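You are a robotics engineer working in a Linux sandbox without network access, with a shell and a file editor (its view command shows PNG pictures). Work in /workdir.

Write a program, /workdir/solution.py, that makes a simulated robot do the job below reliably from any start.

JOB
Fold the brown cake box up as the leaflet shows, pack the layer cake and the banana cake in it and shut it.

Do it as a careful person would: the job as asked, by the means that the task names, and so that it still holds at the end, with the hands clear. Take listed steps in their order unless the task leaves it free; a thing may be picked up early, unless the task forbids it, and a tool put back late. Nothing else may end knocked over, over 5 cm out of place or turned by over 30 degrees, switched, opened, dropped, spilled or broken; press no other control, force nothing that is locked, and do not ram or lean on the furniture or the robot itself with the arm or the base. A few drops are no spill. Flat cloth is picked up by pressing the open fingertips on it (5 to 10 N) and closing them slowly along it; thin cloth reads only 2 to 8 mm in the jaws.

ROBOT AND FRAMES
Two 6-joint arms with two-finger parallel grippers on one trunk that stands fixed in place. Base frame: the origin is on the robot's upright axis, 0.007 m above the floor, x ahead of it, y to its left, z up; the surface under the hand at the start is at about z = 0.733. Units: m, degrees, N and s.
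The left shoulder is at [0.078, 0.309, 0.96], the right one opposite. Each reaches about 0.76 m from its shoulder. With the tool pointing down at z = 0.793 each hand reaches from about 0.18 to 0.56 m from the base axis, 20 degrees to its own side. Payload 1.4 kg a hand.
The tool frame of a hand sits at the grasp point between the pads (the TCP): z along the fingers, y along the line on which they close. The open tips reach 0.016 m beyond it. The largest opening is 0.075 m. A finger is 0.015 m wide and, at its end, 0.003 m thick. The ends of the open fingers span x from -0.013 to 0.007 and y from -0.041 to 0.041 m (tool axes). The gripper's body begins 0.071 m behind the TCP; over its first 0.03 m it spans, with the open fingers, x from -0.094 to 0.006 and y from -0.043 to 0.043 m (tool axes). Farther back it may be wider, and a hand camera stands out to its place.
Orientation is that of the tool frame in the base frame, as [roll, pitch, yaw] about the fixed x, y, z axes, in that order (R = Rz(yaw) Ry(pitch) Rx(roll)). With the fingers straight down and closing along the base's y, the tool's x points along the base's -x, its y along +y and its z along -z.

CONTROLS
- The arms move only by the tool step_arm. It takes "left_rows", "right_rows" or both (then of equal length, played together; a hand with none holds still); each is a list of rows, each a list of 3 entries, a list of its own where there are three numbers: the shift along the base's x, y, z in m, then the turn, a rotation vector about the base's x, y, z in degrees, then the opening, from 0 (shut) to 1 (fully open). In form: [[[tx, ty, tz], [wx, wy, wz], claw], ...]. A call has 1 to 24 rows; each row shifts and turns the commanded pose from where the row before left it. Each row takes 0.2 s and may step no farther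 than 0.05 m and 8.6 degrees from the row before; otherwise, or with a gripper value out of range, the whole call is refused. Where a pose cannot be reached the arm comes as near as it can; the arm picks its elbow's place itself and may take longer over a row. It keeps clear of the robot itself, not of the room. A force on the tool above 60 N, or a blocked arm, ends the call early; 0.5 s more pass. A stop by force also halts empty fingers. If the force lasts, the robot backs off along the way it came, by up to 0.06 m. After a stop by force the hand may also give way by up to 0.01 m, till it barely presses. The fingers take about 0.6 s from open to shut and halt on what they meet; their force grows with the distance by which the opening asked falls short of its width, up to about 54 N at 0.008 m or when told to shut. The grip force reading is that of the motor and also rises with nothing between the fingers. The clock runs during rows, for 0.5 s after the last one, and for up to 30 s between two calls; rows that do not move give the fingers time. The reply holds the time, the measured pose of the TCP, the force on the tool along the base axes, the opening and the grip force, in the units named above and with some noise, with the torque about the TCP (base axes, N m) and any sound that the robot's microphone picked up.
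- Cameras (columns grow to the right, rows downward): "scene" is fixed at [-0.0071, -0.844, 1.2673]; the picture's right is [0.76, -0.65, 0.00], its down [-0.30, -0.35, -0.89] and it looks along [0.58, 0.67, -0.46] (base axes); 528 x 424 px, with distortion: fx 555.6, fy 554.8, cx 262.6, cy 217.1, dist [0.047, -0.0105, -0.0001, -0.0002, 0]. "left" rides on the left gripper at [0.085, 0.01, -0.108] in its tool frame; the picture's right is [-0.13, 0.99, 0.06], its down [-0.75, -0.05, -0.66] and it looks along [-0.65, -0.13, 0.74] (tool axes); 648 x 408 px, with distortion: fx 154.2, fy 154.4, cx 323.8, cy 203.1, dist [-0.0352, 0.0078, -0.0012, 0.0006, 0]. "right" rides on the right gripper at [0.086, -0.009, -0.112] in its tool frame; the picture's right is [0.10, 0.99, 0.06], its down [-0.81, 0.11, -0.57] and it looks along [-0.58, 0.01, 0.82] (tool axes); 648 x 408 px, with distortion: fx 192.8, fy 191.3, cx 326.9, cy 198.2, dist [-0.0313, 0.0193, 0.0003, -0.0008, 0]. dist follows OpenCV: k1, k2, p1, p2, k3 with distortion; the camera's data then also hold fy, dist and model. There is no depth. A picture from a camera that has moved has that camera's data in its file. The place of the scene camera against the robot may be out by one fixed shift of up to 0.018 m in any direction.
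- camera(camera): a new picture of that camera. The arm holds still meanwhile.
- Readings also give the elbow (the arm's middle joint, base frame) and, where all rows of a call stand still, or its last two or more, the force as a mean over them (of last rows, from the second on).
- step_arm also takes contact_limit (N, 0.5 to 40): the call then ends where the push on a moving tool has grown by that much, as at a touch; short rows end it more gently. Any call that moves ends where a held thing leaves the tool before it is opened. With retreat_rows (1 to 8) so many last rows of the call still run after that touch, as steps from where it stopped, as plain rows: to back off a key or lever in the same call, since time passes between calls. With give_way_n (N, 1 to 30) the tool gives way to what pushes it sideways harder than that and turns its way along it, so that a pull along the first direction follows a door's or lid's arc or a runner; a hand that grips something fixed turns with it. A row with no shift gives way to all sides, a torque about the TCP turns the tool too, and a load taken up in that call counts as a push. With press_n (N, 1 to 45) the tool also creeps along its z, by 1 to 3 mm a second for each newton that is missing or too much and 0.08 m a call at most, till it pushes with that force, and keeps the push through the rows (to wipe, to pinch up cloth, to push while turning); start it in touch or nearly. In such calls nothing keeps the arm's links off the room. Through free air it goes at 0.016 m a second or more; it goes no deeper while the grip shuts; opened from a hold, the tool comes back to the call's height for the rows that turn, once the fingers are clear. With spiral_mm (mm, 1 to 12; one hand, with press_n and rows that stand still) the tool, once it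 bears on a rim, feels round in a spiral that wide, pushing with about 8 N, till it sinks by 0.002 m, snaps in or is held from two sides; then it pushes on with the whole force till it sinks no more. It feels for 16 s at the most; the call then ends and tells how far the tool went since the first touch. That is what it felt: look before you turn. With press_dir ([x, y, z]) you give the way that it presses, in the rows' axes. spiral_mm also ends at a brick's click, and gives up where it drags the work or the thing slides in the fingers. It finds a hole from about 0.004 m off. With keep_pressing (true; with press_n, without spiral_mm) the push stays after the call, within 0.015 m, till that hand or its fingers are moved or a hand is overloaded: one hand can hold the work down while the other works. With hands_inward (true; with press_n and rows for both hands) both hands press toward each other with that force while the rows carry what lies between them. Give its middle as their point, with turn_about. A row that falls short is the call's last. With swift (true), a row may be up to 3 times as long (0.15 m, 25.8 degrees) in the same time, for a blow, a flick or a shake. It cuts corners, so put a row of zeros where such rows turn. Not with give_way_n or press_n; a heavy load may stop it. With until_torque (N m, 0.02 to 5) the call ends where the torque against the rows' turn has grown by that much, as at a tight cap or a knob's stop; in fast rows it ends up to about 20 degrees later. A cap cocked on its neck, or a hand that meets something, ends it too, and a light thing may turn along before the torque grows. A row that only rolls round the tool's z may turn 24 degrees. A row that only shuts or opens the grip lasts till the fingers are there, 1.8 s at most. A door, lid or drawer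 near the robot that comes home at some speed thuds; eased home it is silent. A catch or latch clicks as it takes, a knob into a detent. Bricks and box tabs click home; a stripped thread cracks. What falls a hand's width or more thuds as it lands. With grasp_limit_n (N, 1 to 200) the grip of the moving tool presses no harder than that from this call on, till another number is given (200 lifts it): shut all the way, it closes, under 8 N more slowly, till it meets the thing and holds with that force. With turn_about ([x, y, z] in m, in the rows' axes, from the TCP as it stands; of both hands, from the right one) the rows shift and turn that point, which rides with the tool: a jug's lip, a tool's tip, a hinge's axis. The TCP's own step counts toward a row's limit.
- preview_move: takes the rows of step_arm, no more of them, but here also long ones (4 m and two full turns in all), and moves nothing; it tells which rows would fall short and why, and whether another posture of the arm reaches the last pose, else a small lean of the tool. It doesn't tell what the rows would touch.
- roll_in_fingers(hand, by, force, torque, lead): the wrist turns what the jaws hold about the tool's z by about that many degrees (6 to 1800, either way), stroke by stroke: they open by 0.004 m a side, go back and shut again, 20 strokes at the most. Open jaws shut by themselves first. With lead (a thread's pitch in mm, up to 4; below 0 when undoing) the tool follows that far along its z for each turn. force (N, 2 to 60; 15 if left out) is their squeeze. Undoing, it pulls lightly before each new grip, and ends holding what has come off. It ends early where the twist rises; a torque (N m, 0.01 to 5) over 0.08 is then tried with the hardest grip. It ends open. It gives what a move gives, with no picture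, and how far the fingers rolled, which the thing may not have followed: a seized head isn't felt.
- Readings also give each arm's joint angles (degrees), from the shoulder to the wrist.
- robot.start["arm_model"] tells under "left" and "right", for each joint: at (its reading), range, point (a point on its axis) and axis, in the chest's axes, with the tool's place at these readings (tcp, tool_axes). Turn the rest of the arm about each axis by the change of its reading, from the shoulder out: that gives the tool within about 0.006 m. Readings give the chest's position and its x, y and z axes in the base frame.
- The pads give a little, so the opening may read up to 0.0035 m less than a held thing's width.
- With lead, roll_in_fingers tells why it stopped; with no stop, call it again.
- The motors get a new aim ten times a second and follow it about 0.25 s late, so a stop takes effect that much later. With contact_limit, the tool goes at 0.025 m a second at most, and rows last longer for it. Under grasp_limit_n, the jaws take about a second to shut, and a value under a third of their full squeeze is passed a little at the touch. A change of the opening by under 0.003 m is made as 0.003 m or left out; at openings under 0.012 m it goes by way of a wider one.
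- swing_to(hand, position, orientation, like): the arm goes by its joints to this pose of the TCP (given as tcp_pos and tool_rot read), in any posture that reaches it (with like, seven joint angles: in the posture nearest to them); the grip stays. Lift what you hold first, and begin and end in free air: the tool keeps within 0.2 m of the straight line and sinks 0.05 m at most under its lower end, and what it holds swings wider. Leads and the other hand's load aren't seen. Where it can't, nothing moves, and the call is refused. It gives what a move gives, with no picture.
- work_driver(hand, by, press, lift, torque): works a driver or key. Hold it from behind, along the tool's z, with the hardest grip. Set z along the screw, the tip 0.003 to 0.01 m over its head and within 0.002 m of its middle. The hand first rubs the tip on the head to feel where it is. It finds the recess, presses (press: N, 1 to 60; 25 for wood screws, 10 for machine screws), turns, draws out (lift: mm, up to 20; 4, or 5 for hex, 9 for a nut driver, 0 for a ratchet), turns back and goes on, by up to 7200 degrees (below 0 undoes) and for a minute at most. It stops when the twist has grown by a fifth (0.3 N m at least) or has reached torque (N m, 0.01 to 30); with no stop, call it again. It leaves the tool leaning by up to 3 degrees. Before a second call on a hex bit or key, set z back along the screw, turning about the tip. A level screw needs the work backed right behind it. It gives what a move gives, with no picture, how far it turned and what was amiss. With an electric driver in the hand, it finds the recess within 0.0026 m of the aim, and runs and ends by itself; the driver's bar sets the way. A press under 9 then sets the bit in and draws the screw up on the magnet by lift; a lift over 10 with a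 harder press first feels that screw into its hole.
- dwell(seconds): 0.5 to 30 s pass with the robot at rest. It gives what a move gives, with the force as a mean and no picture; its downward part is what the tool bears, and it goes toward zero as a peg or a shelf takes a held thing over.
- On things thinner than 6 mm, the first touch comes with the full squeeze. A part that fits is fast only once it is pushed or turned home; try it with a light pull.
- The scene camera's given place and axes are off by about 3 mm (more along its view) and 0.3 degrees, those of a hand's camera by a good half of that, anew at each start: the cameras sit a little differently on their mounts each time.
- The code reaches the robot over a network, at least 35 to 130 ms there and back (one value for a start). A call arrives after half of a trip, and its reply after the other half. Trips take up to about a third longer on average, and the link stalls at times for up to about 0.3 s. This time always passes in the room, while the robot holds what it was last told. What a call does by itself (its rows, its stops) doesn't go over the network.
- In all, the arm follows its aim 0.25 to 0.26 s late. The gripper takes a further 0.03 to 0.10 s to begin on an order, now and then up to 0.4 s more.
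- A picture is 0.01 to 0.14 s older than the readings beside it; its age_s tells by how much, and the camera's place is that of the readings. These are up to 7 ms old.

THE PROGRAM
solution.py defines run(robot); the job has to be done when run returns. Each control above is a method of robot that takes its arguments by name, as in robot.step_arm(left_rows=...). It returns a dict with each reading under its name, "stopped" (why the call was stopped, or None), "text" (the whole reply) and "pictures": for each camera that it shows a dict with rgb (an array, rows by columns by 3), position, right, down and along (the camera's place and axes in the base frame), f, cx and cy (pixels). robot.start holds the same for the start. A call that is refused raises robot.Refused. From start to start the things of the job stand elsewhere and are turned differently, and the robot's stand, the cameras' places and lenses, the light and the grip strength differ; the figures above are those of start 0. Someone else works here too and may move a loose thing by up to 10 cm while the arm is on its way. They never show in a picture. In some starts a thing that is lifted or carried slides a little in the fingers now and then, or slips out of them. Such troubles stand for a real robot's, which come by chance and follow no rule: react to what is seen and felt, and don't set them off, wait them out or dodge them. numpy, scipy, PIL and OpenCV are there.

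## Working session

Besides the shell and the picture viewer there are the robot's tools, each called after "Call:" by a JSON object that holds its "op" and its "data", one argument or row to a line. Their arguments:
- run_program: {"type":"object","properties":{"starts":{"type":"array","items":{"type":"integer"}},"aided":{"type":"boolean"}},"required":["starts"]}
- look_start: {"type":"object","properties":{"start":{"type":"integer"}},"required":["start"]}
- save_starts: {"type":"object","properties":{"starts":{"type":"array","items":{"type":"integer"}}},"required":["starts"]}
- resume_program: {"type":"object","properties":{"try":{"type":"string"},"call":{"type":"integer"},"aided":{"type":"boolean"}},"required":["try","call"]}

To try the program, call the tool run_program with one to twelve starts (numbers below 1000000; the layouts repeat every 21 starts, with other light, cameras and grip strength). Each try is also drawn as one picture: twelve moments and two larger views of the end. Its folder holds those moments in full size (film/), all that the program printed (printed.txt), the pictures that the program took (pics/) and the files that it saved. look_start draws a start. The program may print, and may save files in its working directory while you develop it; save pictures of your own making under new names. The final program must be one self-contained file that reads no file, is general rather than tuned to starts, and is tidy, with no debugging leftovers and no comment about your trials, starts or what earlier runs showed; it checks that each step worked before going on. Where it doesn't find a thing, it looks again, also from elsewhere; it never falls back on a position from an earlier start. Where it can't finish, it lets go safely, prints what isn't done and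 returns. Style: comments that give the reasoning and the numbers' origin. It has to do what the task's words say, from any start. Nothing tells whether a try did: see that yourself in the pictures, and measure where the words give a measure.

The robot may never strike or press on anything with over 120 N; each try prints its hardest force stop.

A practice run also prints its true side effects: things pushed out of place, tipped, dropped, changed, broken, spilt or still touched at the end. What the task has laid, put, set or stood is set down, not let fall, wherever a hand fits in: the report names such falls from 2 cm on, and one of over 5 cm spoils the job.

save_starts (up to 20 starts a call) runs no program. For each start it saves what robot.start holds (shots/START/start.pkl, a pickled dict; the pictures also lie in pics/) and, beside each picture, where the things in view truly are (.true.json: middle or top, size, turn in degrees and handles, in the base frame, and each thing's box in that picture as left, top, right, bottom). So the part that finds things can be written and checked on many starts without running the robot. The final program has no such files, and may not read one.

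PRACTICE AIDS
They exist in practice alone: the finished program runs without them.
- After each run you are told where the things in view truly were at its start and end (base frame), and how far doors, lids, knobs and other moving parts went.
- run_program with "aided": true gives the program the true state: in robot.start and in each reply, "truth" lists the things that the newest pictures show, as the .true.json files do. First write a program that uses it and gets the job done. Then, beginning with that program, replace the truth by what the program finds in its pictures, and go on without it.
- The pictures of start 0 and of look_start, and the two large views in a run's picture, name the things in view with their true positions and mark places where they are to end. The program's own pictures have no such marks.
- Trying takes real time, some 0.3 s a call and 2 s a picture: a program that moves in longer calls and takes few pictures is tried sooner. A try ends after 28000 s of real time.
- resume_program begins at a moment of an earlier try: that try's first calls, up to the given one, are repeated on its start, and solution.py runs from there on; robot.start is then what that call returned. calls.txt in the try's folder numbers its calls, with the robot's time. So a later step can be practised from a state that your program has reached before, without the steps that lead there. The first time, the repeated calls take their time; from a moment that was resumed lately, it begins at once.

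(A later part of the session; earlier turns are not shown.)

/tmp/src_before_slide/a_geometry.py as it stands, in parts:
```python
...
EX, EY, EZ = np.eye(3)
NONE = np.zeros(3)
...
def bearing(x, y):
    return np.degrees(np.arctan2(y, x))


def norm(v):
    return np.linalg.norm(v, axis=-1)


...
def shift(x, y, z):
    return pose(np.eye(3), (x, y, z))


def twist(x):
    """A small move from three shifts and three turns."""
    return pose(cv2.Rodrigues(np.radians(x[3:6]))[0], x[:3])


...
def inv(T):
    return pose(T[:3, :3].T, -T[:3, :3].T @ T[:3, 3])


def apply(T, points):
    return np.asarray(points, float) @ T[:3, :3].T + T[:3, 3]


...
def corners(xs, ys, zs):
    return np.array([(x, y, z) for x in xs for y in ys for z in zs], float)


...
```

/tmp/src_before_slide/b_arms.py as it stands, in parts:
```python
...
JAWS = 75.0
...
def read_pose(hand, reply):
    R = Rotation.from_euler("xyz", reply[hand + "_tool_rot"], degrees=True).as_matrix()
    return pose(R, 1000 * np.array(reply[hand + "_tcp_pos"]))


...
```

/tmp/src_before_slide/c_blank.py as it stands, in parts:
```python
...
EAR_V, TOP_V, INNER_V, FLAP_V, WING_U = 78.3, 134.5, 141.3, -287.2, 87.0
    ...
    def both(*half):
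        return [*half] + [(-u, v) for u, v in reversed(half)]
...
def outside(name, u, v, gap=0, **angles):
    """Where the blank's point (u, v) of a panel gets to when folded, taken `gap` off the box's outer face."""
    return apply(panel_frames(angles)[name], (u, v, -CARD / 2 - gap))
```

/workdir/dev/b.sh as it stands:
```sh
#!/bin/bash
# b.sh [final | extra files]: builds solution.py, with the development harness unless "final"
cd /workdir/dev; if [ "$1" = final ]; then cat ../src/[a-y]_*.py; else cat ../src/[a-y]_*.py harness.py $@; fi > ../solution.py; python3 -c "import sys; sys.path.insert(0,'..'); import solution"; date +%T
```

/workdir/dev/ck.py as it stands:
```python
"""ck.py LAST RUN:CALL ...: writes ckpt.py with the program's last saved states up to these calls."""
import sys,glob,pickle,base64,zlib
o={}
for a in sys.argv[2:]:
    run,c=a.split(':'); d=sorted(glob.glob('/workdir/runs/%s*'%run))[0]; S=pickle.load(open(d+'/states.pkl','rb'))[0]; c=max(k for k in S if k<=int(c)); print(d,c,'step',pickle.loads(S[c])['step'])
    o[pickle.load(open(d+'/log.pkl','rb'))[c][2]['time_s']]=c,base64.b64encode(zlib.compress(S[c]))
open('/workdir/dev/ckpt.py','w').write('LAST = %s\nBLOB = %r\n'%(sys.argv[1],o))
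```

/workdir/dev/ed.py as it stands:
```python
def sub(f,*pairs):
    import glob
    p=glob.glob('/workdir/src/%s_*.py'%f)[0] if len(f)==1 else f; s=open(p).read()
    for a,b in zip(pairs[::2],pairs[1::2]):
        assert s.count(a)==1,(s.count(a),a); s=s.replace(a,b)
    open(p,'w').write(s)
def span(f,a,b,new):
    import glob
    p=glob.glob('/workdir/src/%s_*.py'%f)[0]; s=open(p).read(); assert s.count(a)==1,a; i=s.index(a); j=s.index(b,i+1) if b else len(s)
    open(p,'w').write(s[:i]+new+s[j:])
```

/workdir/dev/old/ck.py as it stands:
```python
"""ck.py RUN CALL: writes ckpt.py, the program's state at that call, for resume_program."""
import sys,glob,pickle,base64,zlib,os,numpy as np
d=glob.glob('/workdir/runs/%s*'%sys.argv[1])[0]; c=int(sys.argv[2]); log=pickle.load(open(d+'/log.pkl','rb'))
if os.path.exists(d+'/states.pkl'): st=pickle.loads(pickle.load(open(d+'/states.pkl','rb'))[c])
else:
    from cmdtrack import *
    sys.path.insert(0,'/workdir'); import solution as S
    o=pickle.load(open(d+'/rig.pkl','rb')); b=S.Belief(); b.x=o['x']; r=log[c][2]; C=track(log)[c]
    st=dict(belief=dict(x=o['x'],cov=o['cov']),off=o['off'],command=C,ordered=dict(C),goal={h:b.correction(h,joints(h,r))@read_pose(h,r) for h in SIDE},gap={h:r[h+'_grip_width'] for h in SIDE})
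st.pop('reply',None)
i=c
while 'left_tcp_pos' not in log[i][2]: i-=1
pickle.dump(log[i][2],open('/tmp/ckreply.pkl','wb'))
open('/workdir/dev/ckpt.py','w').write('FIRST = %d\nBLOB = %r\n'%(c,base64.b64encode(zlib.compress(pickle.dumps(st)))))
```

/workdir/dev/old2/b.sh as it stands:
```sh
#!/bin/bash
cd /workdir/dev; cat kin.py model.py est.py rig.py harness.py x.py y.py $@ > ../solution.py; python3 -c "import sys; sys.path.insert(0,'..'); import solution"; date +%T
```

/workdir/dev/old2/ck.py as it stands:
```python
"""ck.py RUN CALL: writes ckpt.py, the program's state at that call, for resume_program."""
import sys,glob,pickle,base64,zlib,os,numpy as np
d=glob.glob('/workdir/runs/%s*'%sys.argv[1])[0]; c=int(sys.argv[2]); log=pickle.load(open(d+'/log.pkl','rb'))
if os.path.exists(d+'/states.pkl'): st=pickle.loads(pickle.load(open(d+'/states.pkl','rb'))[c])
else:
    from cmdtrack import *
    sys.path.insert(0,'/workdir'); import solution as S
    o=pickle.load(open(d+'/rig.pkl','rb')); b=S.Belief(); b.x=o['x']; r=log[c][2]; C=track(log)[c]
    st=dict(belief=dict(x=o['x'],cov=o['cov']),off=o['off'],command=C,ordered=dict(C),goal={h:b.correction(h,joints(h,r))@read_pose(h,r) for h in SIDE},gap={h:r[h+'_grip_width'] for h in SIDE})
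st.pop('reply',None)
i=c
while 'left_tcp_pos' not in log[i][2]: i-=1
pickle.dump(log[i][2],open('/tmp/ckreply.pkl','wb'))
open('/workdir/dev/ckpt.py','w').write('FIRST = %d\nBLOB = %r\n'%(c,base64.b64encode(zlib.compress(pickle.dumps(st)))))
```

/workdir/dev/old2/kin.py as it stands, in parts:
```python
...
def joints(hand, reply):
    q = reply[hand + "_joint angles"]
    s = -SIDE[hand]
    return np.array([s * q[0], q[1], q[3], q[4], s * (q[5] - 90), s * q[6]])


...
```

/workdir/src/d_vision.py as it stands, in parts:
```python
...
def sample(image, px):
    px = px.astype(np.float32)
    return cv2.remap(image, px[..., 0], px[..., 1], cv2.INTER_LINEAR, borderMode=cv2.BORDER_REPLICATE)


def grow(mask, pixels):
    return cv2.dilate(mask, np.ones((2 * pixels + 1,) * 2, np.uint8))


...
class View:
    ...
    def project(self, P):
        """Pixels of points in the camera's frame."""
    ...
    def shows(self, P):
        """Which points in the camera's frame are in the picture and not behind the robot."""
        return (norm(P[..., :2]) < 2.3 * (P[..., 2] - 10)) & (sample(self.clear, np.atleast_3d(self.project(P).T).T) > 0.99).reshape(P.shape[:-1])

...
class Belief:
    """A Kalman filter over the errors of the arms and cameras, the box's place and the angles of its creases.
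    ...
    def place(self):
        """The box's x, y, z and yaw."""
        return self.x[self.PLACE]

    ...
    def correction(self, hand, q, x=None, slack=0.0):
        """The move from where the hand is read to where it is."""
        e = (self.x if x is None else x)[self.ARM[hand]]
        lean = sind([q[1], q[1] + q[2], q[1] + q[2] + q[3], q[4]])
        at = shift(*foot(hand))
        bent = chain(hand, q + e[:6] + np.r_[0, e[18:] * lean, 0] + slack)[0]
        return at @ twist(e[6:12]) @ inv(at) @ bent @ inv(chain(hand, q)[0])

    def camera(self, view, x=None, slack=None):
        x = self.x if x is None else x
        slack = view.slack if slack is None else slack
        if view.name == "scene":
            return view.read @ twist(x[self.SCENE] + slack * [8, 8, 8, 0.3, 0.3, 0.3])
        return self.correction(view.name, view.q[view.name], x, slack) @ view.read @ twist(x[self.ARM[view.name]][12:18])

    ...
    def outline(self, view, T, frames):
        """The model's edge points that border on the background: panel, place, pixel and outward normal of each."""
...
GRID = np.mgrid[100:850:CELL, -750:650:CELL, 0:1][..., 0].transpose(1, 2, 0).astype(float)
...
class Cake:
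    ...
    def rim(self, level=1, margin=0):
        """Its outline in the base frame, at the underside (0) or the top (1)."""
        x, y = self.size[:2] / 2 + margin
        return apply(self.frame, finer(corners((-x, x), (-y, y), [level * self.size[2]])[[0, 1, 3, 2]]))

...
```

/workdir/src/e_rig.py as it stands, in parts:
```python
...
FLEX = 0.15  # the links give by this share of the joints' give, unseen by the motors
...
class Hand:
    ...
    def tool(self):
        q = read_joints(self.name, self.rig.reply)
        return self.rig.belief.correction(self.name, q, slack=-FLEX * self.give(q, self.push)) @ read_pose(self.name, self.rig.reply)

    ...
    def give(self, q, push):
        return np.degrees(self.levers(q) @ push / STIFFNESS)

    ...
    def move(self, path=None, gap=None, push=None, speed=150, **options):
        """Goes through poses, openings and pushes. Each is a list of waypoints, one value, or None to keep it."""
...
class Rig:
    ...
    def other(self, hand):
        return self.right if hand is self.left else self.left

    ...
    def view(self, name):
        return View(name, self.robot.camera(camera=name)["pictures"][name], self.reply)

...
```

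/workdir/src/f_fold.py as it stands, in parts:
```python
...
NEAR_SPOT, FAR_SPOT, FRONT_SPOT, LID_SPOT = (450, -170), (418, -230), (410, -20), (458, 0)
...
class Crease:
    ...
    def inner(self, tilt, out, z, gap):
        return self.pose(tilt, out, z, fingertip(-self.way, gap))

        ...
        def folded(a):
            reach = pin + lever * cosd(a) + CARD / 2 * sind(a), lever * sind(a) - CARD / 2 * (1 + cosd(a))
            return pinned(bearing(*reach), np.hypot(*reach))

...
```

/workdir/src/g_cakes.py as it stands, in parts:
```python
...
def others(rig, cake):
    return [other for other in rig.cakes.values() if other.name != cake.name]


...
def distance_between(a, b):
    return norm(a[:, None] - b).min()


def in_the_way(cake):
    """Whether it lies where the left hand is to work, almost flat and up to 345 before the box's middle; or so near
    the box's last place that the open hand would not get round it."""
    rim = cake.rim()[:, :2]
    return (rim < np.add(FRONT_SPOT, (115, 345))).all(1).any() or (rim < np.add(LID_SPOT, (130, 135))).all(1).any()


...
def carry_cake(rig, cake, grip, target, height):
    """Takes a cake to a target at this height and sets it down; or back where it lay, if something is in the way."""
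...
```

```bash
cd /workdir/dev; sed -n 38,44p ../runs/097_start78/notes.txt | sed 's/LEFT //g' | cut -c1-250; ./py ck.py 9 097_start78:680; ./b.sh ckpt.py; sed -n 670,684p ../runs/097_start78/calls.txt | cut -c1-100
```

```text
[628] stroke: FL=28 <628 82,99 -2,-1,0> 
[642] (FL=117) bend: FL=66 <642 91,91 -3,1,0> 
[642]  #5 done
[681] hold_front:  (LI=18 FL=102) lift_by_flap: LI=5 FL=66 <656 90,81 -2,-1,0 BA~8> push_lid: BA=8 LI=18 () stand_back_wall:  <679 96,93,89 -3,0,0> BA=40 LI=6 #6 done
[684] <684 87,86 0,1,0> <684 lay q22 -151,-236,22> 
[734] CARRY:l:p25r0o0>461,32 <694 lay q92 -1,4,-1> grip 48.0/46.0+0 5.2N carry_cake: lay461,31,754,0 <734 89,78 2,2,0> <734 lay q88 1,2,1>  #7 done
[737] <737 83,78 3,2,0> <737 ban q42 -134,-179,10> 
/workdir/runs/097_start78 675 step 6
16:01:53
670 1061.3 s step_arm
671 1062.5 s step_arm
672 1063.5 s step_arm
673 1064.6 s step_arm
674 1067.0 s step_arm
675 1068.6 s step_arm
676 1071.6 s step_arm
677 1071.7 s camera
678 1071.8 s camera
679 1071.9 s camera
680 1074.5 s step_arm
681 1076.1 s step_arm
682 1078.9 s step_arm
683 1079.0 s camera
684 1079.1 s camera
```

```bash
cd /workdir/dev; ./py ck.py 9 097_start78:682; ./b.sh ckpt.py
```

```text
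/workdir/runs/097_start78 681 step 7
16:01:57
```

Call:
{"op": "resume_program", "data": {
  "try": "097_start78",
  "call": 681,
  "aided": true
}}

```text
start 78: the program ran to its end; ended at 1309 s after 186 calls; force stops 0; side effects: none; picture: runs/098_start78/film.png
truly, at the start (base frame, m): brown cake box middle [0.448, -0.247, 0.738], turned 169.0 degrees; layer cake middle [0.416, 0.007, 0.751], turned 146.0 degrees; brown cake box inside top [0.448, -0.249, 0.739], turned 169.0 degrees; banana cake middle [0.531, 0.154, 0.751], turned -179.0 degrees; brown cake box right side middle [0.333, -0.223, 0.738], turned to 0.0 degrees (shut 90.0, open 0.0); brown cake box right front ear middle [0.354, -0.118, 0.738], turned to -0.0 degrees (shut 90.0, open 0.0); brown cake box right back ear middle [0.311, -0.329, 0.738], turned to 0.0 degrees (shut 90.0, open 0.0); brown cake box front wall middle [0.47, -0.141, 0.738], turned to -0.0 degrees (shut 90.0, open 0.0); brown cake box wall top middle [0.476, -0.111, 0.738], turned to -0.0 degrees (shut 90.0, open 0.0); brown cake box back wall middle [0.427, -0.353, 0.738], turned to -0.0 degrees (shut 90.0, open 0.0); brown cake box inner wall middle [0.482, -0.083, 0.738], turned to -0.0 degrees (shut 90.0, open 0.0); brown cake box left side middle [0.564, -0.27, 0.738], turned to 0.0 degrees (shut 90.0, open 0.0); brown cake box right lid wing middle [0.301, -0.436, 0.738], turned to 0.0 degrees (shut 90.0, open 0.0); brown cake box left front ear middle [0.585, -0.165, 0.738], turned to -0.0 degrees (shut 90.0, open 0.0); brown cake box lid middle [0.407, -0.454, 0.738], turned to 0.0 degrees (shut 90.0, open 0.0); brown cake box left back ear middle [0.543, -0.376, 0.738], turned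 to 0.0 degrees (shut 90.0, open 0.0)
truly, at the end (base frame, m): brown cake box wall top middle [0.461, 0.078, 0.791], turned to 81.7 degrees (shut 90.0, open 0.0); brown cake box front wall middle [0.461, 0.081, 0.764], turned to 89.5 degrees (shut 90.0, open 0.0); brown cake box inner wall middle [0.461, 0.074, 0.766], turned to 97.5 degrees (shut 90.0, open 0.0); brown cake box right side middle [0.37, -0.002, 0.764], turned to 89.3 degrees (shut 90.0, open 0.0); brown cake box right lid wing middle [0.378, -0.003, 0.771], turned to 97.4 degrees (shut 90.0, open 0.0); brown cake box lid middle [0.462, -0.006, 0.791], turned to 89.8 degrees (shut 90.0, open 0.0); brown cake box back wall middle [0.463, -0.082, 0.764], turned to 90.0 degrees (shut 90.0, open 0.0); brown cake box left side middle [0.554, 0.0, 0.764], turned to 89.2 degrees (shut 90.0, open 0.0)
truly, parts that move: brown cake box right side turns from 90 (shut) to 0 (open) degrees: 0 at the start, 0 to 143.8 on the way, 89.3 at the end; brown cake box right front ear turns from 90 (shut) to 0 (open) degrees: -0 at the start, -21.1 to 148.8 on the way, 89.6 at the end; brown cake box right back ear turns from 90 (shut) to 0 (open) degrees: 0 at the start, -21.1 to 153.5 on the way, 90 at the end; brown cake box front wall turns from 90 (shut) to 0 (open) degrees: -0 at the start, -0.3 to 90.6 on the way, 89.5 at the end; brown cake box wall top turns from 90 (shut) to 0 (open) degrees: -0 at the start, -0.1 to 97.5 on the way, 81.7 at the end; brown cake box back wall turns from 90 (shut) to 0 (open) degrees: -0 at the start, -1.8 to 90.5 on the way, 90 at the end; brown cake box inner wall turns from 90 (shut) to 0 (open) degrees: -0 at the start, -0 to 109 on the way, 97.5 at the end; brown cake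 box left side turns from 90 (shut) to 0 (open) degrees: 0 at the start, 0 to 148.1 on the way, 89.2 at the end
The box is folded, packed and shut.
```

```bash
cd /workdir/dev; ./b.sh final; cd ..; wc -l solution.py; awk 'length>120' solution.py | wc -l; awk 'length>130' solution.py | wc -l; awk 'length>140' solution.py | wc -l; python3 -m pyflakes solution.py 2>&1 | head; grep -n -i "truth\|pickle\|open(\|start [0-9]\|trial" solution.py | head
```

```text
16:28:42
1965 solution.py
68
19
3
python3.13: No module named pyflakes
```

View /workdir/runs/098_start78/film.png

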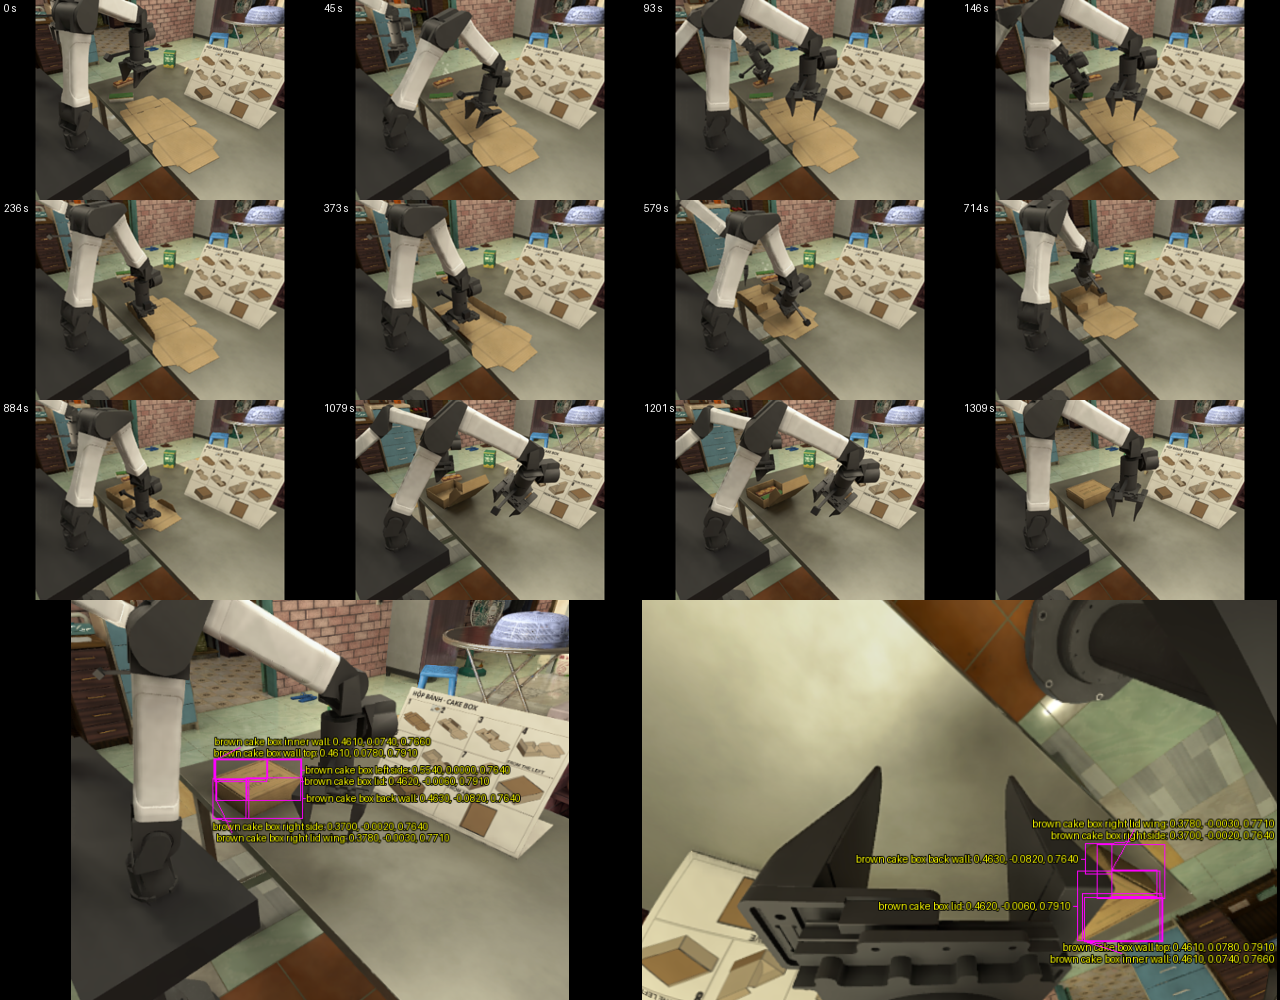

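```bash
cd /workdir; cp solution.py /tmp/before.py; cd src; awk 'length>120 {print FILENAME ":" FNR ":" length ":" $0}' [a-y]_*.py
```

```text
b_arms.py:61:126:    return np.array([q1, q2, q3, pitch - q2 - q3, -np.degrees(np.arcsin(np.clip(M[1, 2], -1, 1))), bearing(M[1, 1], M[1, 0])])
b_arms.py:88:122:    """The gripper as convex lumps in the tool's frame: the task's figures, and the taper that the hand's camera shows."""
b_arms.py:89:128:    finger = np.vstack([corners((-7, 6), (0, 3), [16]), corners([-45], (0, 10), [-28]), corners((-94, 7), (0, 20), (-52, -71))])
c_blank.py:20:131:        "inner": ("top", (0, INNER_V), EX, both((89, INNER_V), (86.3, 193.2), (67.5, 193.2), (66, 196), (35.5, 196), (34, 193.2))),
d_vision.py:28:125:    return (np.clip(0.5 + (along - 0.55) / 0.3, 0, 1) / (1 + (across / (0.2 + 0.3 * np.abs(along))) ** 6)).astype(np.float32)
d_vision.py:59:133:        return np.stack([lens["cx"] + lens["f"] * (x * g + p2 * r2), lens["cy"] + lens.get("fy", lens["f"]) * (y * g + p1 * r2)], -1)
d_vision.py:63:146:        return (norm(P[..., :2]) < 2.3 * (P[..., 2] - 10)) & (sample(self.clear, np.atleast_3d(self.project(P).T).T) > 0.99).reshape(P.shape[:-1])
d_vision.py:87:123:        rays = np.dstack([columns - self.lens["cx"], rows - self.lens["cy"], 0 * rows + self.lens["f"]]) @ camera[:3, :3].T
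d_vision.py:97:126:        floor = self.hue[(ground[..., 0] < 250) & ~far_off(ground) & (self.card * self.clear > 0.5) & (grow(region, 15) == 0)]
d_vision.py:105:123:        self.votes = cv2.resize(votes * self.clear, (self.shape[1] // 2, self.shape[0] // 2), interpolation=cv2.INTER_AREA)
d_vision.py:117:124:    SIGMA = np.array(2 * ([2, 2, 2, 2.5, 2.5, 2.5] + [5, 5, 5, 1, 1, 1] + [2, 2, 3.5, 0.2, 0.2, 0.2] + [0.5, 0.5, 0.7, 0.4])
d_vision.py:171:121:        return self.correction(view.name, view.q[view.name], x, slack) @ view.read @ twist(x[self.ARM[view.name]][12:18])
d_vision.py:209:122:        # No colour cast makes grey as red as a brown floor is. If glare hides the table near the box, its rest has to do.
d_vision.py:230:122:        for _ in range(1 + unknown.any()):  # two angles can look alike, so all are tried, and again with the box in place
d_vision.py:258:126:        """Looks across the model's outline for the card's edge. Gives the misses (px), their slopes and the number sought."""
d_vision.py:308:126:        return Belief(x, np.linalg.inv(information)[:n, :n]), [hit.sum() / max(count, 50) for hit, count in zip(hits, sought)]
d_vision.py:324:122:    """Slides and turns a flat shape over a map of votes. Gives the four best places, 60 or more apart, as (x, y, yaw)."""
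d_vision.py:395:129:    """1 where a pixel has the cake's colour, -1 where it has the table's. The line is drawn at a quarter of its depth of hue."""
d_vision.py:398:125:    green, brown = np.minimum(-red - 0.08 * fade, -red - blue - 0.2 * fade), np.minimum(red - blue - 0.06 - 0.14 * fade, red)
d_vision.py:416:121:    found = climb(lambda numbers: total(votes, numbers) * (1 - ((numbers[4] - 100) / 30) ** 2), cake.numbers, steps, 0.4)
d_vision.py:456:128:    places = slide(votes / voters, [Cake(name, 0, 0, 0, 0).rim()], 3, (np.abs(GRID[..., :2] - (530, 100)) < (230, 500)).all(-1))
d_vision.py:457:128:    cake, quality = max((fit_cake(belief, views, Cake(name, x, y, table, yaw)) for x, y, yaw in places), key=lambda fit: fit[1])
e_rig.py:55:133:        return self.rig.belief.correction(self.name, q, slack=-FLEX * self.give(q, self.push)) @ read_pose(self.name, self.rig.reply)
e_rig.py:85:121:        """The jaws are alike, so each grip can be made two ways round (1 or -1). Gives the one that suits the joints."""
e_rig.py:124:123:            rows += [[(stride / parts / 1000).tolist(), (turn / parts).tolist(), float(np.clip(gap / JAWS, 0, 1))]] * parts
e_rig.py:183:127:        way = [self.raised(chain(self.name, q)[0], height) for q in np.linspace(a, b, int(np.abs(b - a).max() / 20) + 2)[1:-1]]
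e_rig.py:203:123:        self.travel(pose(rot(EZ, -30 * side) @ DOWN, (320, 380 * side - 40, self.rig.belief.place[2] + 170)), JAWS, height)
f_fold.py:24:123:    """Each hand pictures the blank in postures that move every joint, which pins its errors down. Gives whether it did."""
f_fold.py:40:132:            poses = [pose(hand.facing(point, yaw, pitch, roll), point + d * hand.facing(point)[:, 0]) for d in range(back, 400, 10)]
f_fold.py:59:121:    # How to land on a flat panel: tilt, leeway beside its edge, inward pull. The first tilt is the card's thickness over
f_fold.py:69:129:        self.room, self.way = max((hand.room(*[self.pose(tilt, out, 0, TIP, way) for tilt in (0, 28) for out in (-20, 20)]), way)
f_fold.py:83:124:        """Low angles show best from beyond the panel's edge, upright ones from inside. The camera is 85 beside the tool."""
f_fold.py:102:123:        hand.move(self.inner(tilt, length + leeway + 3 - span, 3, span - leeway - 2), 0, extra - 32 * EZ, grasp_limit_n=16)
f_fold.py:115:155:        hand.move([self.inner(28, out, 3, width), self.inner(28, out, 3, width + 5), self.inner(28, out + 4, 5, JAWS), self.inner(28, out + 10, 45, JAWS)],
f_fold.py:127:132:        hand.move([self.outer(0, length * cosd(a) + CARD / 2 * sind(a), length * sind(a), gap, up) for a, gap in zip(angles, gaps)],
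f_fold.py:135:128:        arc = [self.pose(tilt, out - z * sind(tilt), z * cosd(tilt)) for tilt in np.linspace(0, held - 90, int(held - 80) // 9)]
f_fold.py:160:124:        path = [pinned(tilt, pin * cosd(tilt) + 2) for tilt in (7, 14, 21)] + [folded(a) for a in np.linspace(120, held, 5)]
f_fold.py:161:142:        hand.move(*map(list, zip(*path[:-1])), [share * pull * (self.inward - 0.4 * EZ) - 22 * EZ for share in (0.4, 0.7, 1, 1, 1, 0.9, 0.7)])
f_fold.py:236:140:            hand.move(shift(-17, 0, 0) @ hand.goal, 44, NONE, speed=20)  # as the side springs out, it shoves the box after the inner finger
f_fold.py:323:124:        """Slips the fingers under the lifted inner wall and pushes it up; the front wall follows till it meets the ears."""
f_fold.py:329:137:        for front, r, tilt, gap in ((5, 40, 56, 0), (12, 37, 52, 0), (20, 35, 48, 0), (30, 33, 42, 0), (40, 32, 36, 0), (50, 32, 32, 40),
f_fold.py:330:126:                                    (60, 32, 32, 75), (70, 32, 32, 75), (80, 32, 32, 75), (88, 32, 32, 75), (90, 32, 32, 75)):
f_fold.py:332:134:            hand.move(self.pose(tilt, *self.inner_wall(front, curl + (85 - curl) * front / 90, r), hand.contact), gap, push, speed=60)
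f_fold.py:339:136:        self.hand.move([self.pose(42, v, 33, finger) for v in (110, self.FACE)], push=[NONE, -6 * self.rig.belief.box[:3, 1]], speed=60)
f_fold.py:347:122:        for tilt, gap, z, down in ((42, 58, 30, 0), (56, 46, 26, 0), (63, 36, 24, 4), (63, 36, 22, 28), (57, 44, 15, 28)):
f_fold.py:349:121:            hand.move(self.pose(tilt, self.FACE, z, fingertip(self.top.way, gap)), gap, 6 * inward - down * EZ, speed=40)
g_cakes.py:11:126:        G = placed(rot(EZ, turn + skew) @ rot(EX, roll) @ rot(EY, -pitch) @ DOWN, np.array([offset, 0, 11 + 0.4 * abs(roll)]))
g_cakes.py:21:136:HAND_CLOUD = np.vstack([np.linspace(a, b, 5) for lump in hand_shapes(JAWS) + [CAMERA_LUMP] for a, b in itertools.combinations(lump, 2)])
g_cakes.py:35:121:        if room(solve("left", T)) < margin - 4 or rig.left.room(T, shift(0, 0, 40) @ T) < margin:  # the quick test first
g_cakes.py:64:126:    places = [(510, 90, -66), (540, 270, -85), (520, 200, 100), (420, 0, -45), (540, 330, 85), (470, 360, -85), (500, 40, 90)]
g_cakes.py:96:122:    return np.vstack([other.rim(0) for other in others(rig, cake)] + [apply(frames[name], RIMS[name]) for name in PANELS])
g_cakes.py:113:133:    lanes = [other.rim(0) + t * (foot("left") - other.frame[:3, 3]) * (1, 1, 0) for other in others(rig, cake) for t in (0.07, 0.14)]
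g_cakes.py:117:135:        if norm((spot.frame - cake.frame)[:2, 3]) > 20 and not in_the_way(spot) and (gap := distance_between(spot.rim(0), taken)) > 25:
g_cakes.py:132:124:        way = [shift(pivot, 0, 0) @ pose(rot(EZ, t * turn)) @ shift(t * pull - pivot, 0, 0) for t in np.linspace(0.2, 1, 5)]
g_cakes.py:146:122:    """For a cake beyond all grips: poses that hook the shut fingers 14 deep behind its nearer end and draw that in by 50.
g_cakes.py:166:121:    """Closes in on a cake, which may be met from the opening `wary` on, till the jaws press it with about this force."""
g_cakes.py:247:122:    """Lifts a cake to a better place, or drags it nearer if it is too far off for that. Gives whether there was a way."""
g_cakes.py:252:133:            carry_cake(rig, cake, *plan, 12 if all(distance_between(line, other.rim(0)) > 80 for other in others(rig, cake)) else 44)
g_cakes.py:280:123:        return Cake(name, *apply(rig.belief.box, (0, v, CARD / 2)), rig.belief.place[3] + turn, rig.cakes[name].numbers[4])
g_cakes.py:283:125:        for *point, height in ((0, 30, 120), (-40, 50, 160))[:i + 1]:  # once it may be there, a miss calls for a second look
g_cakes.py:295:135:        if plan := next(((G, T) for G in PLAIN_GRIPS for T in targets if first_grip(rig, cake, [G], cake.frame, T) is not None), None):
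h_lid.py:29:127:    return from_behind(rig, np.interp(back, (60, 90), (58, 50)), outside("lid", -10, LID_V - r, 1.5 + gap, back=back, lid=lid))
h_lid.py:35:124:        rig.right.move([on_lid(rig, *between) for between in np.linspace(a, b, 3)[1:]], push=rig.right.needed(6), speed=100)
h_lid.py:85:125:    rig.right.travel(placed(aim((0.3, 0.5, -0.87), EY), np.r_[LID_SPOT, rig.belief.place[2]] + (-40, -420, 150)), height=240)
h_lid.py:127:126:    push_lid(rig, [(90, max(back + lid - 90, angle), r) for angle, r in ((20, 135), (33, 110), (48, 85), (58, 85), (66, 85))])
h_lid.py:146:123:    """The left hand forks over the lid's corner, bends the flap in past square and leads it down behind the front wall."""
h_lid.py:158:134:    right.move([on_lid(rig, 90, lid - 6, 70, 30), on_lid(rig, 90, lid - 6, -20, 35), from_behind(rig, 50, (10, -110, 40))], push=NONE)
h_lid.py:160:132:    for angle, flap in ((57, 80), (56, 95), (55, 110), (55, 118), (55, 118), (62, 116), (68, 114), (73, 112), (77, 108), (80, 104)):
```

```bash
cd /workdir; cp -r src /tmp/src_bak; cat > dev/wrap.py <<'E'
import glob, re, sys
sys.path.insert(0,'/workdir/dev')
from ed import sub
BR = {'b':{61:'bearing(M[1, 1]', 89:'corners((-94, 7)'}, 'c':{20:'both((89, INNER_V)'},
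'd':{28:'/ (1 + (across',59:'lens["cy"] +',87:None,97:'& (grow(region',105:'interpolation=',308:None,416:'cake.numbers, steps',456:'(np.abs(GRID',457:'key=lambda'},
'e':{183:'for q in',203:'JAWS, height'},
'f':{40:'for d in',69:'for tilt in',115:'self.inner(28, out + 4',127:'for a, gap',135:'for tilt in',161:'[share * pull',332:'gap, push, speed',339:'push=[NONE',349:'gap, 6 * inward'},
'g':{11:'np.array([offset',21:'for a, b in',64:'(540, 330, 85)',96:'+ [apply(frames',113:'for other in',132:'for t in',280:'rig.cakes[name].numbers',295:'if first_grip'},
'h':{29:'outside("lid"',35:'push=rig',127:'for angle, r',158:'from_behind'}}
for k,d in BR.items():
    f=glob.glob('/workdir/src/%s_*.py'%k)[0]; L=open(f).read().split('\n')
    for n,m in d.items():
        if m is None: continue
        l=L[n-1]; i=l.index(m); st=[]
        for j,ch in enumerate(l[:i]):
            if ch in '([{': st.append(j)
            elif ch in ')]}' and st: st.pop()
        assert st,(k,n)
        L[n-1]=l[:i].rstrip()+'\n'+' '*(st[-1]+1)+l[i:]
    open(f,'w').write('\n'.join(L))
E
python3 dev/wrap.py; cd src; for f in [a-y]_*.py; do awk -v f=$f 'length>120 {print f ":" FNR ":" $0; p=1; next} p==1 {print "      +" $0; p=0}' $f; done
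```

```text
b_arms.py:89:    """The gripper as convex lumps in the tool's frame: the task's figures, and the taper that the hand's camera shows."""
      +    finger = np.vstack([corners((-7, 6), (0, 3), [16]), corners([-45], (0, 10), [-28]),
d_vision.py:65:        return (norm(P[..., :2]) < 2.3 * (P[..., 2] - 10)) & (sample(self.clear, np.atleast_3d(self.project(P).T).T) > 0.99).reshape(P.shape[:-1])
      +
d_vision.py:89:        rays = np.dstack([columns - self.lens["cx"], rows - self.lens["cy"], 0 * rows + self.lens["f"]]) @ camera[:3, :3].T
      +        return camera[:2, 3] + rays[..., :2] * (TABLE_Z - camera[2, 3]) / np.minimum(rays[..., 2:], -1e-3)
d_vision.py:121:    SIGMA = np.array(2 * ([2, 2, 2, 2.5, 2.5, 2.5] + [5, 5, 5, 1, 1, 1] + [2, 2, 3.5, 0.2, 0.2, 0.2] + [0.5, 0.5, 0.7, 0.4])
      +                     + [10, 10, 10, 0.3, 0.3, 0.3] + [20, 20, 12, 3] + [0.01] * len(CREASES))
d_vision.py:175:        return self.correction(view.name, view.q[view.name], x, slack) @ view.read @ twist(x[self.ARM[view.name]][12:18])
      +
d_vision.py:213:        # No colour cast makes grey as red as a brown floor is. If glare hides the table near the box, its rest has to do.
      +        table = (1 - grow(box, 8)) * view.clear * (view.hue[..., 0] < 0.18) * ~view.clipped
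d_vision.py:234:        for _ in range(1 + unknown.any()):  # two angles can look alike, so all are tried, and again with the box in place
      +            angles = [x[unknown], *itertools.product(*[range(0, 121, 6 * len(unknown)) for _ in unknown])]
d_vision.py:262:        """Looks across the model's outline for the card's edge. Gives the misses (px), their slopes and the number sought."""
      +        C, frames = self.camera(view, x), self.frames(x)
d_vision.py:312:        return Belief(x, np.linalg.inv(information)[:n, :n]), [hit.sum() / max(count, 50) for hit, count in zip(hits, sought)]
      +
d_vision.py:328:    """Slides and turns a flat shape over a map of votes. Gives the four best places, 60 or more apart, as (x, y, yaw)."""
      +    half, matches = int(max(norm(outline).max() for outline in outlines) / CELL) + ring + 1, []
d_vision.py:399:    """1 where a pixel has the cake's colour, -1 where it has the table's. The line is drawn at a quarter of its depth of hue."""
      +    red, blue = view.hue[..., 0], view.hue[..., 1]
d_vision.py:402:    green, brown = np.minimum(-red - 0.08 * fade, -red - blue - 0.2 * fade), np.minimum(red - blue - 0.06 - 0.14 * fade, red)
      +    return np.float32(np.clip((green if name == "layer cake" else brown) / (0.04 * fade), -1, 1) * view.clear)
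e_rig.py:55:        return self.rig.belief.correction(self.name, q, slack=-FLEX * self.give(q, self.push)) @ read_pose(self.name, self.rig.reply)
      +
e_rig.py:85:        """The jaws are alike, so each grip can be made two ways round (1 or -1). Gives the one that suits the joints."""
      +        return max((1, -1), key=lambda way: self.room(*poses_for(way)))
e_rig.py:124:            rows += [[(stride / parts / 1000).tolist(), (turn / parts).tolist(), float(np.clip(gap / JAWS, 0, 1))]] * parts
      +            owners += [i] * parts
f_fold.py:24:    """Each hand pictures the blank in postures that move every joint, which pins its errors down. Gives whether it did."""
      +    def learn(camera):
f_fold.py:60:    # How to land on a flat panel: tilt, leeway beside its edge, inward pull. The first tilt is the card's thickness over
      +    # the open jaws, and has to be right within about 1.3 degrees. The edge needs a squeeze of about 13 N, but a slick
f_fold.py:85:        """Low angles show best from beyond the panel's edge, upright ones from inside. The camera is 85 beside the tool."""
      +        T = self.pose(0, out, 0) @ shift(-45, 0, 0)
f_fold.py:104:        hand.move(self.inner(tilt, length + leeway + 3 - span, 3, span - leeway - 2), 0, extra - 32 * EZ, grasp_limit_n=16)
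      +        for eased in (27, 23, 19):  # pads with a good grip can stall on the table before they get to the edge
f_fold.py:165:        path = [pinned(tilt, pin * cosd(tilt) + 2) for tilt in (7, 14, 21)] + [folded(a) for a in np.linspace(120, held, 5)]
      +        hand.move(*map(list, zip(*path[:-1])),
f_fold.py:242:            hand.move(shift(-17, 0, 0) @ hand.goal, 44, NONE, speed=20)  # as the side springs out, it shoves the box after the inner finger
      +            rig.belief.place[[0, 1, 3]] = *spot, 0
f_fold.py:329:        """Slips the fingers under the lifted inner wall and pushes it up; the front wall follows till it meets the ears."""
      +        hand = self.hand
f_fold.py:335:        for front, r, tilt, gap in ((5, 40, 56, 0), (12, 37, 52, 0), (20, 35, 48, 0), (30, 33, 42, 0), (40, 32, 36, 0), (50, 32, 32, 40),
f_fold.py:336:                                    (60, 32, 32, 75), (70, 32, 32, 75), (80, 32, 32, 75), (88, 32, 32, 75), (90, 32, 32, 75)):
      +            push, hand.contact = hand.needed(9), fingertip(-self.top.way, gap)
f_fold.py:355:        for tilt, gap, z, down in ((42, 58, 30, 0), (56, 46, 26, 0), (63, 36, 24, 4), (63, 36, 22, 28), (57, 44, 15, 28)):
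      +            hand.contact = fingertip(-self.top.way, gap, 6)
g_cakes.py:37:        if room(solve("left", T)) < margin - 4 or rig.left.room(T, shift(0, 0, 40) @ T) < margin:  # the quick test first
      +            return False
g_cakes.py:122:        if norm((spot.frame - cake.frame)[:2, 3]) > 20 and not in_the_way(spot) and (gap := distance_between(spot.rim(0), taken)) > 25:
      +            # Low y keeps off the table's end, and leaves room beside it for the other cake.
g_cakes.py:152:    """For a cake beyond all grips: poses that hook the shut fingers 14 deep behind its nearer end and draw that in by 50.
      +    Leaning gives them the reach, and up to 60 degrees the cake slides rather than let them ride over it."""
g_cakes.py:172:    """Closes in on a cake, which may be met from the opening `wary` on, till the jaws press it with about this force."""
      +    # A force limit is passed at the touch, so the jaws go by width instead, and press with 6 N for each mm that they
g_cakes.py:253:    """Lifts a cake to a better place, or drags it nearer if it is too far off for that. Gives whether there was a way."""
      +    bare = bare_table(rig, views, cake)
g_cakes.py:258:            carry_cake(rig, cake, *plan, 12 if all(distance_between(line, other.rim(0)) > 80 for other in others(rig, cake)) else 44)
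      +        elif not liftable(rig, cake) and (plan := dragging(rig, cake, bare)):
g_cakes.py:290:        for *point, height in ((0, 30, 120), (-40, 50, 160))[:i + 1]:  # once it may be there, a miss calls for a second look
      +            rig.look(hand, *point, height=height)
h_lid.py:87:    rig.right.travel(placed(aim((0.3, 0.5, -0.87), EY), np.r_[LID_SPOT, rig.belief.place[2]] + (-40, -420, 150)), height=240)
      +    return folds
h_lid.py:149:    """The left hand forks over the lid's corner, bends the flap in past square and leads it down behind the front wall."""
      +    left, right = rig.hands
h_lid.py:164:    for angle, flap in ((57, 80), (56, 95), (55, 110), (55, 118), (55, 118), (62, 116), (68, 114), (73, 112), (77, 108), (80, 104)):
      +        T, gap = fork(max(angle, lid - 13), flap)
```

```bash
cd /workdir; sed -n 58,64p src/f_fold.py; python3 - <<'E'
import sys; sys.path.insert(0,'/workdir/dev')
from ed import sub
sub('b', "the task's figures, and the taper that the hand's camera shows.", "the task's figures, and the taper that its camera shows.")
sub('d', """        return (norm(P[..., :2]) < 2.3 * (P[..., 2] - 10)) & (sample(self.clear, np.atleast_3d(self.project(P).T).T) > 0.99).reshape(P.shape[:-1])
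""", """        clear = sample(self.clear, np.atleast_3d(self.project(P).T).T) > 0.99
        return (norm(P[..., :2]) < 2.3 * (P[..., 2] - 10)) & clear.reshape(P.shape[:-1])
""",
"""        rays = np.dstack([columns - self.lens["cx"], rows - self.lens["cy"], 0 * rows + self.lens["f"]]) @ camera[:3, :3].T
""", """        rays = np.dstack([columns - self.lens["cx"], rows - self.lens["cy"], 0 * rows + self.lens["f"]])
        rays = rays @ camera[:3, :3].T
""",
"""[2, 2, 3.5, 0.2, 0.2, 0.2] + [0.5, 0.5, 0.7, 0.4])
""", """[2, 2, 3.5, 0.2, 0.2, 0.2]
                          + [0.5, 0.5, 0.7, 0.4])
""",
"""        return self.correction(view.name, view.q[view.name], x, slack) @ view.read @ twist(x[self.ARM[view.name]][12:18])
""", """        mount = twist(x[self.ARM[view.name]][12:18])
        return self.correction(view.name, view.q[view.name], x, slack) @ view.read @ mount
""",
"No colour cast makes grey as red as a brown floor is. If glare hides the table near the box, its rest has to do.", "No colour cast makes grey as red as a brown floor. If glare hides the table near the box, its rest has to do.",
"two angles can look alike, so all are tried, and again with the box in place", "angles can look alike, so all are tried, and again with the box in place",
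"Looks across the model's outline for the card's edge. Gives the misses (px), their slopes and the number sought.", "Seeks the card's edge across the outline. Gives the misses (px), their slopes and the number sought.",
"""        return Belief(x, np.linalg.inv(information)[:n, :n]), [hit.sum() / max(count, 50) for hit, count in zip(hits, sought)]
""", """        shares = [hit.sum() / max(count, 50) for hit, count in zip(hits, sought)]
        return Belief(x, np.linalg.inv(information)[:n, :n]), shares
""",
"Gives the four best places, 60 or more apart, as (x, y, yaw).", "Gives the four best (x, y, yaw), 60 or more apart.",
"1 where a pixel has the cake's colour, -1 where it has the table's. The line is drawn at a quarter of its depth of hue.", "1 for a pixel of the cake's colour, -1 for the table's. The line is drawn at a quarter of its depth of hue.",
"""    green, brown = np.minimum(-red - 0.08 * fade, -red - blue - 0.2 * fade), np.minimum(red - blue - 0.06 - 0.14 * fade, red)
""", """    green = np.minimum(-red - 0.08 * fade, -red - blue - 0.2 * fade)
    brown = np.minimum(red - blue - 0.06 - 0.14 * fade, red)
""")
sub('e', """        return self.rig.belief.correction(self.name, q, slack=-FLEX * self.give(q, self.push)) @ read_pose(self.name, self.rig.reply)
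""", """        correction = self.rig.belief.correction(self.name, q, slack=-FLEX * self.give(q, self.push))
        return correction @ read_pose(self.name, self.rig.reply)
""",
"The jaws are alike, so each grip can be made two ways round (1 or -1). Gives the one that suits the joints.", "The jaws are alike, so a grip can be made two ways round (1 or -1). Gives the one that suits the joints.",
"""            rows += [[(stride / parts / 1000).tolist(), (turn / parts).tolist(), float(np.clip(gap / JAWS, 0, 1))]] * parts
""", """            row = [(stride / parts / 1000).tolist(), (turn / parts).tolist(), float(np.clip(gap / JAWS, 0, 1))]
            rows += [row] * parts
""")
sub('f', "Each hand pictures the blank in postures that move every joint, which pins its errors down. Gives whether it did.", "Each hand pictures the blank in postures that move every joint. Gives whether that pinned its errors down.",
"Low angles show best from beyond the panel's edge, upright ones from inside. The camera is 85 beside the tool.", "Low angles show best from beyond the edge, upright ones from inside. The camera is 85 beside the tool.",
"""span - leeway - 2), 0, extra - 32 * EZ, grasp_limit_n=16)""", """span - leeway - 2), 0, extra - 32 * EZ,
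                  grasp_limit_n=16)""",
"""for tilt in (7, 14, 21)] + [folded(a) for a in np.linspace(120, held, 5)]""", """for tilt in (7, 14, 21)]
        path += [folded(a) for a in np.linspace(120, held, 5)]""",
"""            hand.move(shift(-17, 0, 0) @ hand.goal, 44, NONE, speed=20)  # as the side springs out, it shoves the box after the inner finger
""", """            # As the side springs out, it shoves the box after the inner finger.
            hand.move(shift(-17, 0, 0) @ hand.goal, 44, NONE, speed=20)
""",
"the front wall follows till it meets the ears.", "the front wall follows up to the ears.",
"""(30, 33, 42, 0), (40, 32, 36, 0), (50, 32, 32, 40),
                                    (60, 32, 32, 75), (70, 32, 32, 75), (80, 32, 32, 75),""", """(30, 33, 42, 0),
                                    (40, 32, 36, 0), (50, 32, 32, 40), (60, 32, 32, 75), (70, 32, 32, 75),
                                    (80, 32, 32, 75),""",
"""(63, 36, 24, 4), (63, 36, 22, 28),""", """(63, 36, 24, 4),
                                   (63, 36, 22, 28),""")
sub('g', "  # the quick test first", "  # quick test first",
"""        if norm((spot.frame - cake.frame)[:2, 3]) > 20 and not in_the_way(spot) and (gap := distance_between(spot.rim(0), taken)) > 25:
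""", """        if (norm((spot.frame - cake.frame)[:2, 3]) > 20 and not in_the_way(spot)
                and (gap := distance_between(spot.rim(0), taken)) > 25):
""",
"""its nearer end and draw that in by 50.
    Leaning""", """its nearer end and draw that in
    by 50. Leaning""",
"till the jaws press it with about this force.", "till the jaws press with about this force.",
"or drags it nearer if it is too far off for that. Gives", "or drags it nearer if it is too far off. Gives",
"""            carry_cake(rig, cake, *plan, 12 if all(distance_between(line, other.rim(0)) > 80 for other in others(rig, cake)) else 44)
""", """            free = all(distance_between(line, other.rim(0)) > 80 for other in others(rig, cake))
            carry_cake(rig, cake, *plan, 12 if free else 44)
""",
"""        for *point, height in ((0, 30, 120), (-40, 50, 160))[:i + 1]:  # once it may be there, a miss calls for a second look
""", """        for *point, height in ((0, 30, 120), (-40, 50, 160))[:i + 1]:  # two looks, once it may be there
""")
sub('h', """np.r_[LID_SPOT, rig.belief.place[2]] + (-40, -420, 150)), height=240)""", """np.r_[LID_SPOT, rig.belief.place[2]] + (-40, -420, 150)),
                     height=240)""",
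"bends the flap in past square and leads it down behind the front wall.", "bends the flap past square and leads it in behind the front wall.",
"""(55, 118), (55, 118), (62, 116),""", """(55, 118), (55, 118),
                        (62, 116),""")
E
cd src; awk 'length>120 {print FILENAME ":" FNR ":" $0}' [a-y]_*.py; grep -n "shares\|mount\b" d_vision.py
```

```text
    the fixed side and pins the blank, while the outer finger works the panel.
    """
    # How to land on a flat panel: tilt, leeway beside its edge, inward pull. The first tilt is the card's thickness over
    # the open jaws, and has to be right within about 1.3 degrees. The edge needs a squeeze of about 13 N, but a slick
    # inner finger slips at 9; a pull makes up the rest. It drags the blank on a slick table, so it waits for misses.
    LANDINGS = (-2.3, 4, 0), (-3.4, 5, 0), (-2.3, 7, 4), (-4.6, 4, 5), (-2.3, 9, 10), (-1.2, 6, 7)

f_fold.py:60:    # How to land on a flat panel: tilt, leeway beside its edge, inward pull. The first tilt is the card's thickness over
178:        mount = twist(x[self.ARM[view.name]][12:18])
179:        return self.correction(view.name, view.q[view.name], x, slack) @ view.read @ mount
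316:        shares = [hit.sum() / max(count, 50) for hit, count in zip(hits, sought)]
317:        return Belief(x, np.linalg.inv(information)[:n, :n]), shares
```

```bash
cd /workdir; python3 - <<'E'
import sys; sys.path.insert(0,'/workdir/dev')
from ed import sub
sub('f', "How to land on a flat panel: tilt,", "Landings on a flat panel: tilt,")
E
dev/b.sh final; python3 - <<'E'
import ast, difflib
def norm(p):
    t=ast.parse(open(p).read())
    for n in ast.walk(t):
        if isinstance(n,(ast.FunctionDef,ast.ClassDef,ast.Module)) and n.body and isinstance(n.body[0],ast.Expr) and isinstance(n.body[0].value,ast.Constant): n.body[0].value.value=''
    return ast.unparse(t).split('\n')
for l in difflib.unified_diff(norm('/tmp/before.py'),norm('/workdir/solution.py'),n=0,lineterm=''):
    if not l.startswith('@@'): print(l[:170])
E
```

```text
16:32:30
--- 
+++ 
-        return (norm(P[..., :2]) < 2.3 * (P[..., 2] - 10)) & (sample(self.clear, np.atleast_3d(self.project(P).T).T) > 0.99).reshape(P.shape[:-1])
+        clear = sample(self.clear, np.atleast_3d(self.project(P).T).T) > 0.99
+        return (norm(P[..., :2]) < 2.3 * (P[..., 2] - 10)) & clear.reshape(P.shape[:-1])
-        rays = np.dstack([columns - self.lens['cx'], rows - self.lens['cy'], 0 * rows + self.lens['f']]) @ camera[:3, :3].T
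+        rays = np.dstack([columns - self.lens['cx'], rows - self.lens['cy'], 0 * rows + self.lens['f']])
+        rays = rays @ camera[:3, :3].T
-        return self.correction(view.name, view.q[view.name], x, slack) @ view.read @ twist(x[self.ARM[view.name]][12:18])
+        mount = twist(x[self.ARM[view.name]][12:18])
+        return self.correction(view.name, view.q[view.name], x, slack) @ view.read @ mount
-        return (Belief(x, np.linalg.inv(information)[:n, :n]), [hit.sum() / max(count, 50) for hit, count in zip(hits, sought)])
+        shares = [hit.sum() / max(count, 50) for hit, count in zip(hits, sought)]
+        return (Belief(x, np.linalg.inv(information)[:n, :n]), shares)
-    green, brown = (np.minimum(-red - 0.08 * fade, -red - blue - 0.2 * fade), np.minimum(red - blue - 0.06 - 0.14 * fade, red))
+    green = np.minimum(-red - 0.08 * fade, -red - blue - 0.2 * fade)
+    brown = np.minimum(red - blue - 0.06 - 0.14 * fade, red)
-        return self.rig.belief.correction(self.name, q, slack=-FLEX * self.give(q, self.push)) @ read_pose(self.name, self.rig.reply)
+        correction = self.rig.belief.correction(self.name, q, slack=-FLEX * self.give(q, self.push))
+        return correction @ read_pose(self.name, self.rig.reply)
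-            rows += [[(stride / parts / 1000).tolist(), (turn / parts).tolist(), float(np.clip(gap / JAWS, 0, 1))]] * parts
+            row = [(stride / parts / 1000).tolist(), (turn / parts).tolist(), float(np.clip(gap / JAWS, 0, 1))]
+            rows += [row] * parts
-        path = [pinned(tilt, pin * cosd(tilt) + 2) for tilt in (7, 14, 21)] + [folded(a) for a in np.linspace(120, held, 5)]
+        path = [pinned(tilt, pin * cosd(tilt) + 2) for tilt in (7, 14, 21)]
+        path += [folded(a) for a in np.linspace(120, held, 5)]
-            carry_cake(rig, cake, *plan, 12 if all((distance_between(line, other.rim(0)) > 80 for other in others(rig, cake))) else 44)
+            free = all((distance_between(line, other.rim(0)) > 80 for other in others(rig, cake)))
+            carry_cake(rig, cake, *plan, 12 if free else 44)
```

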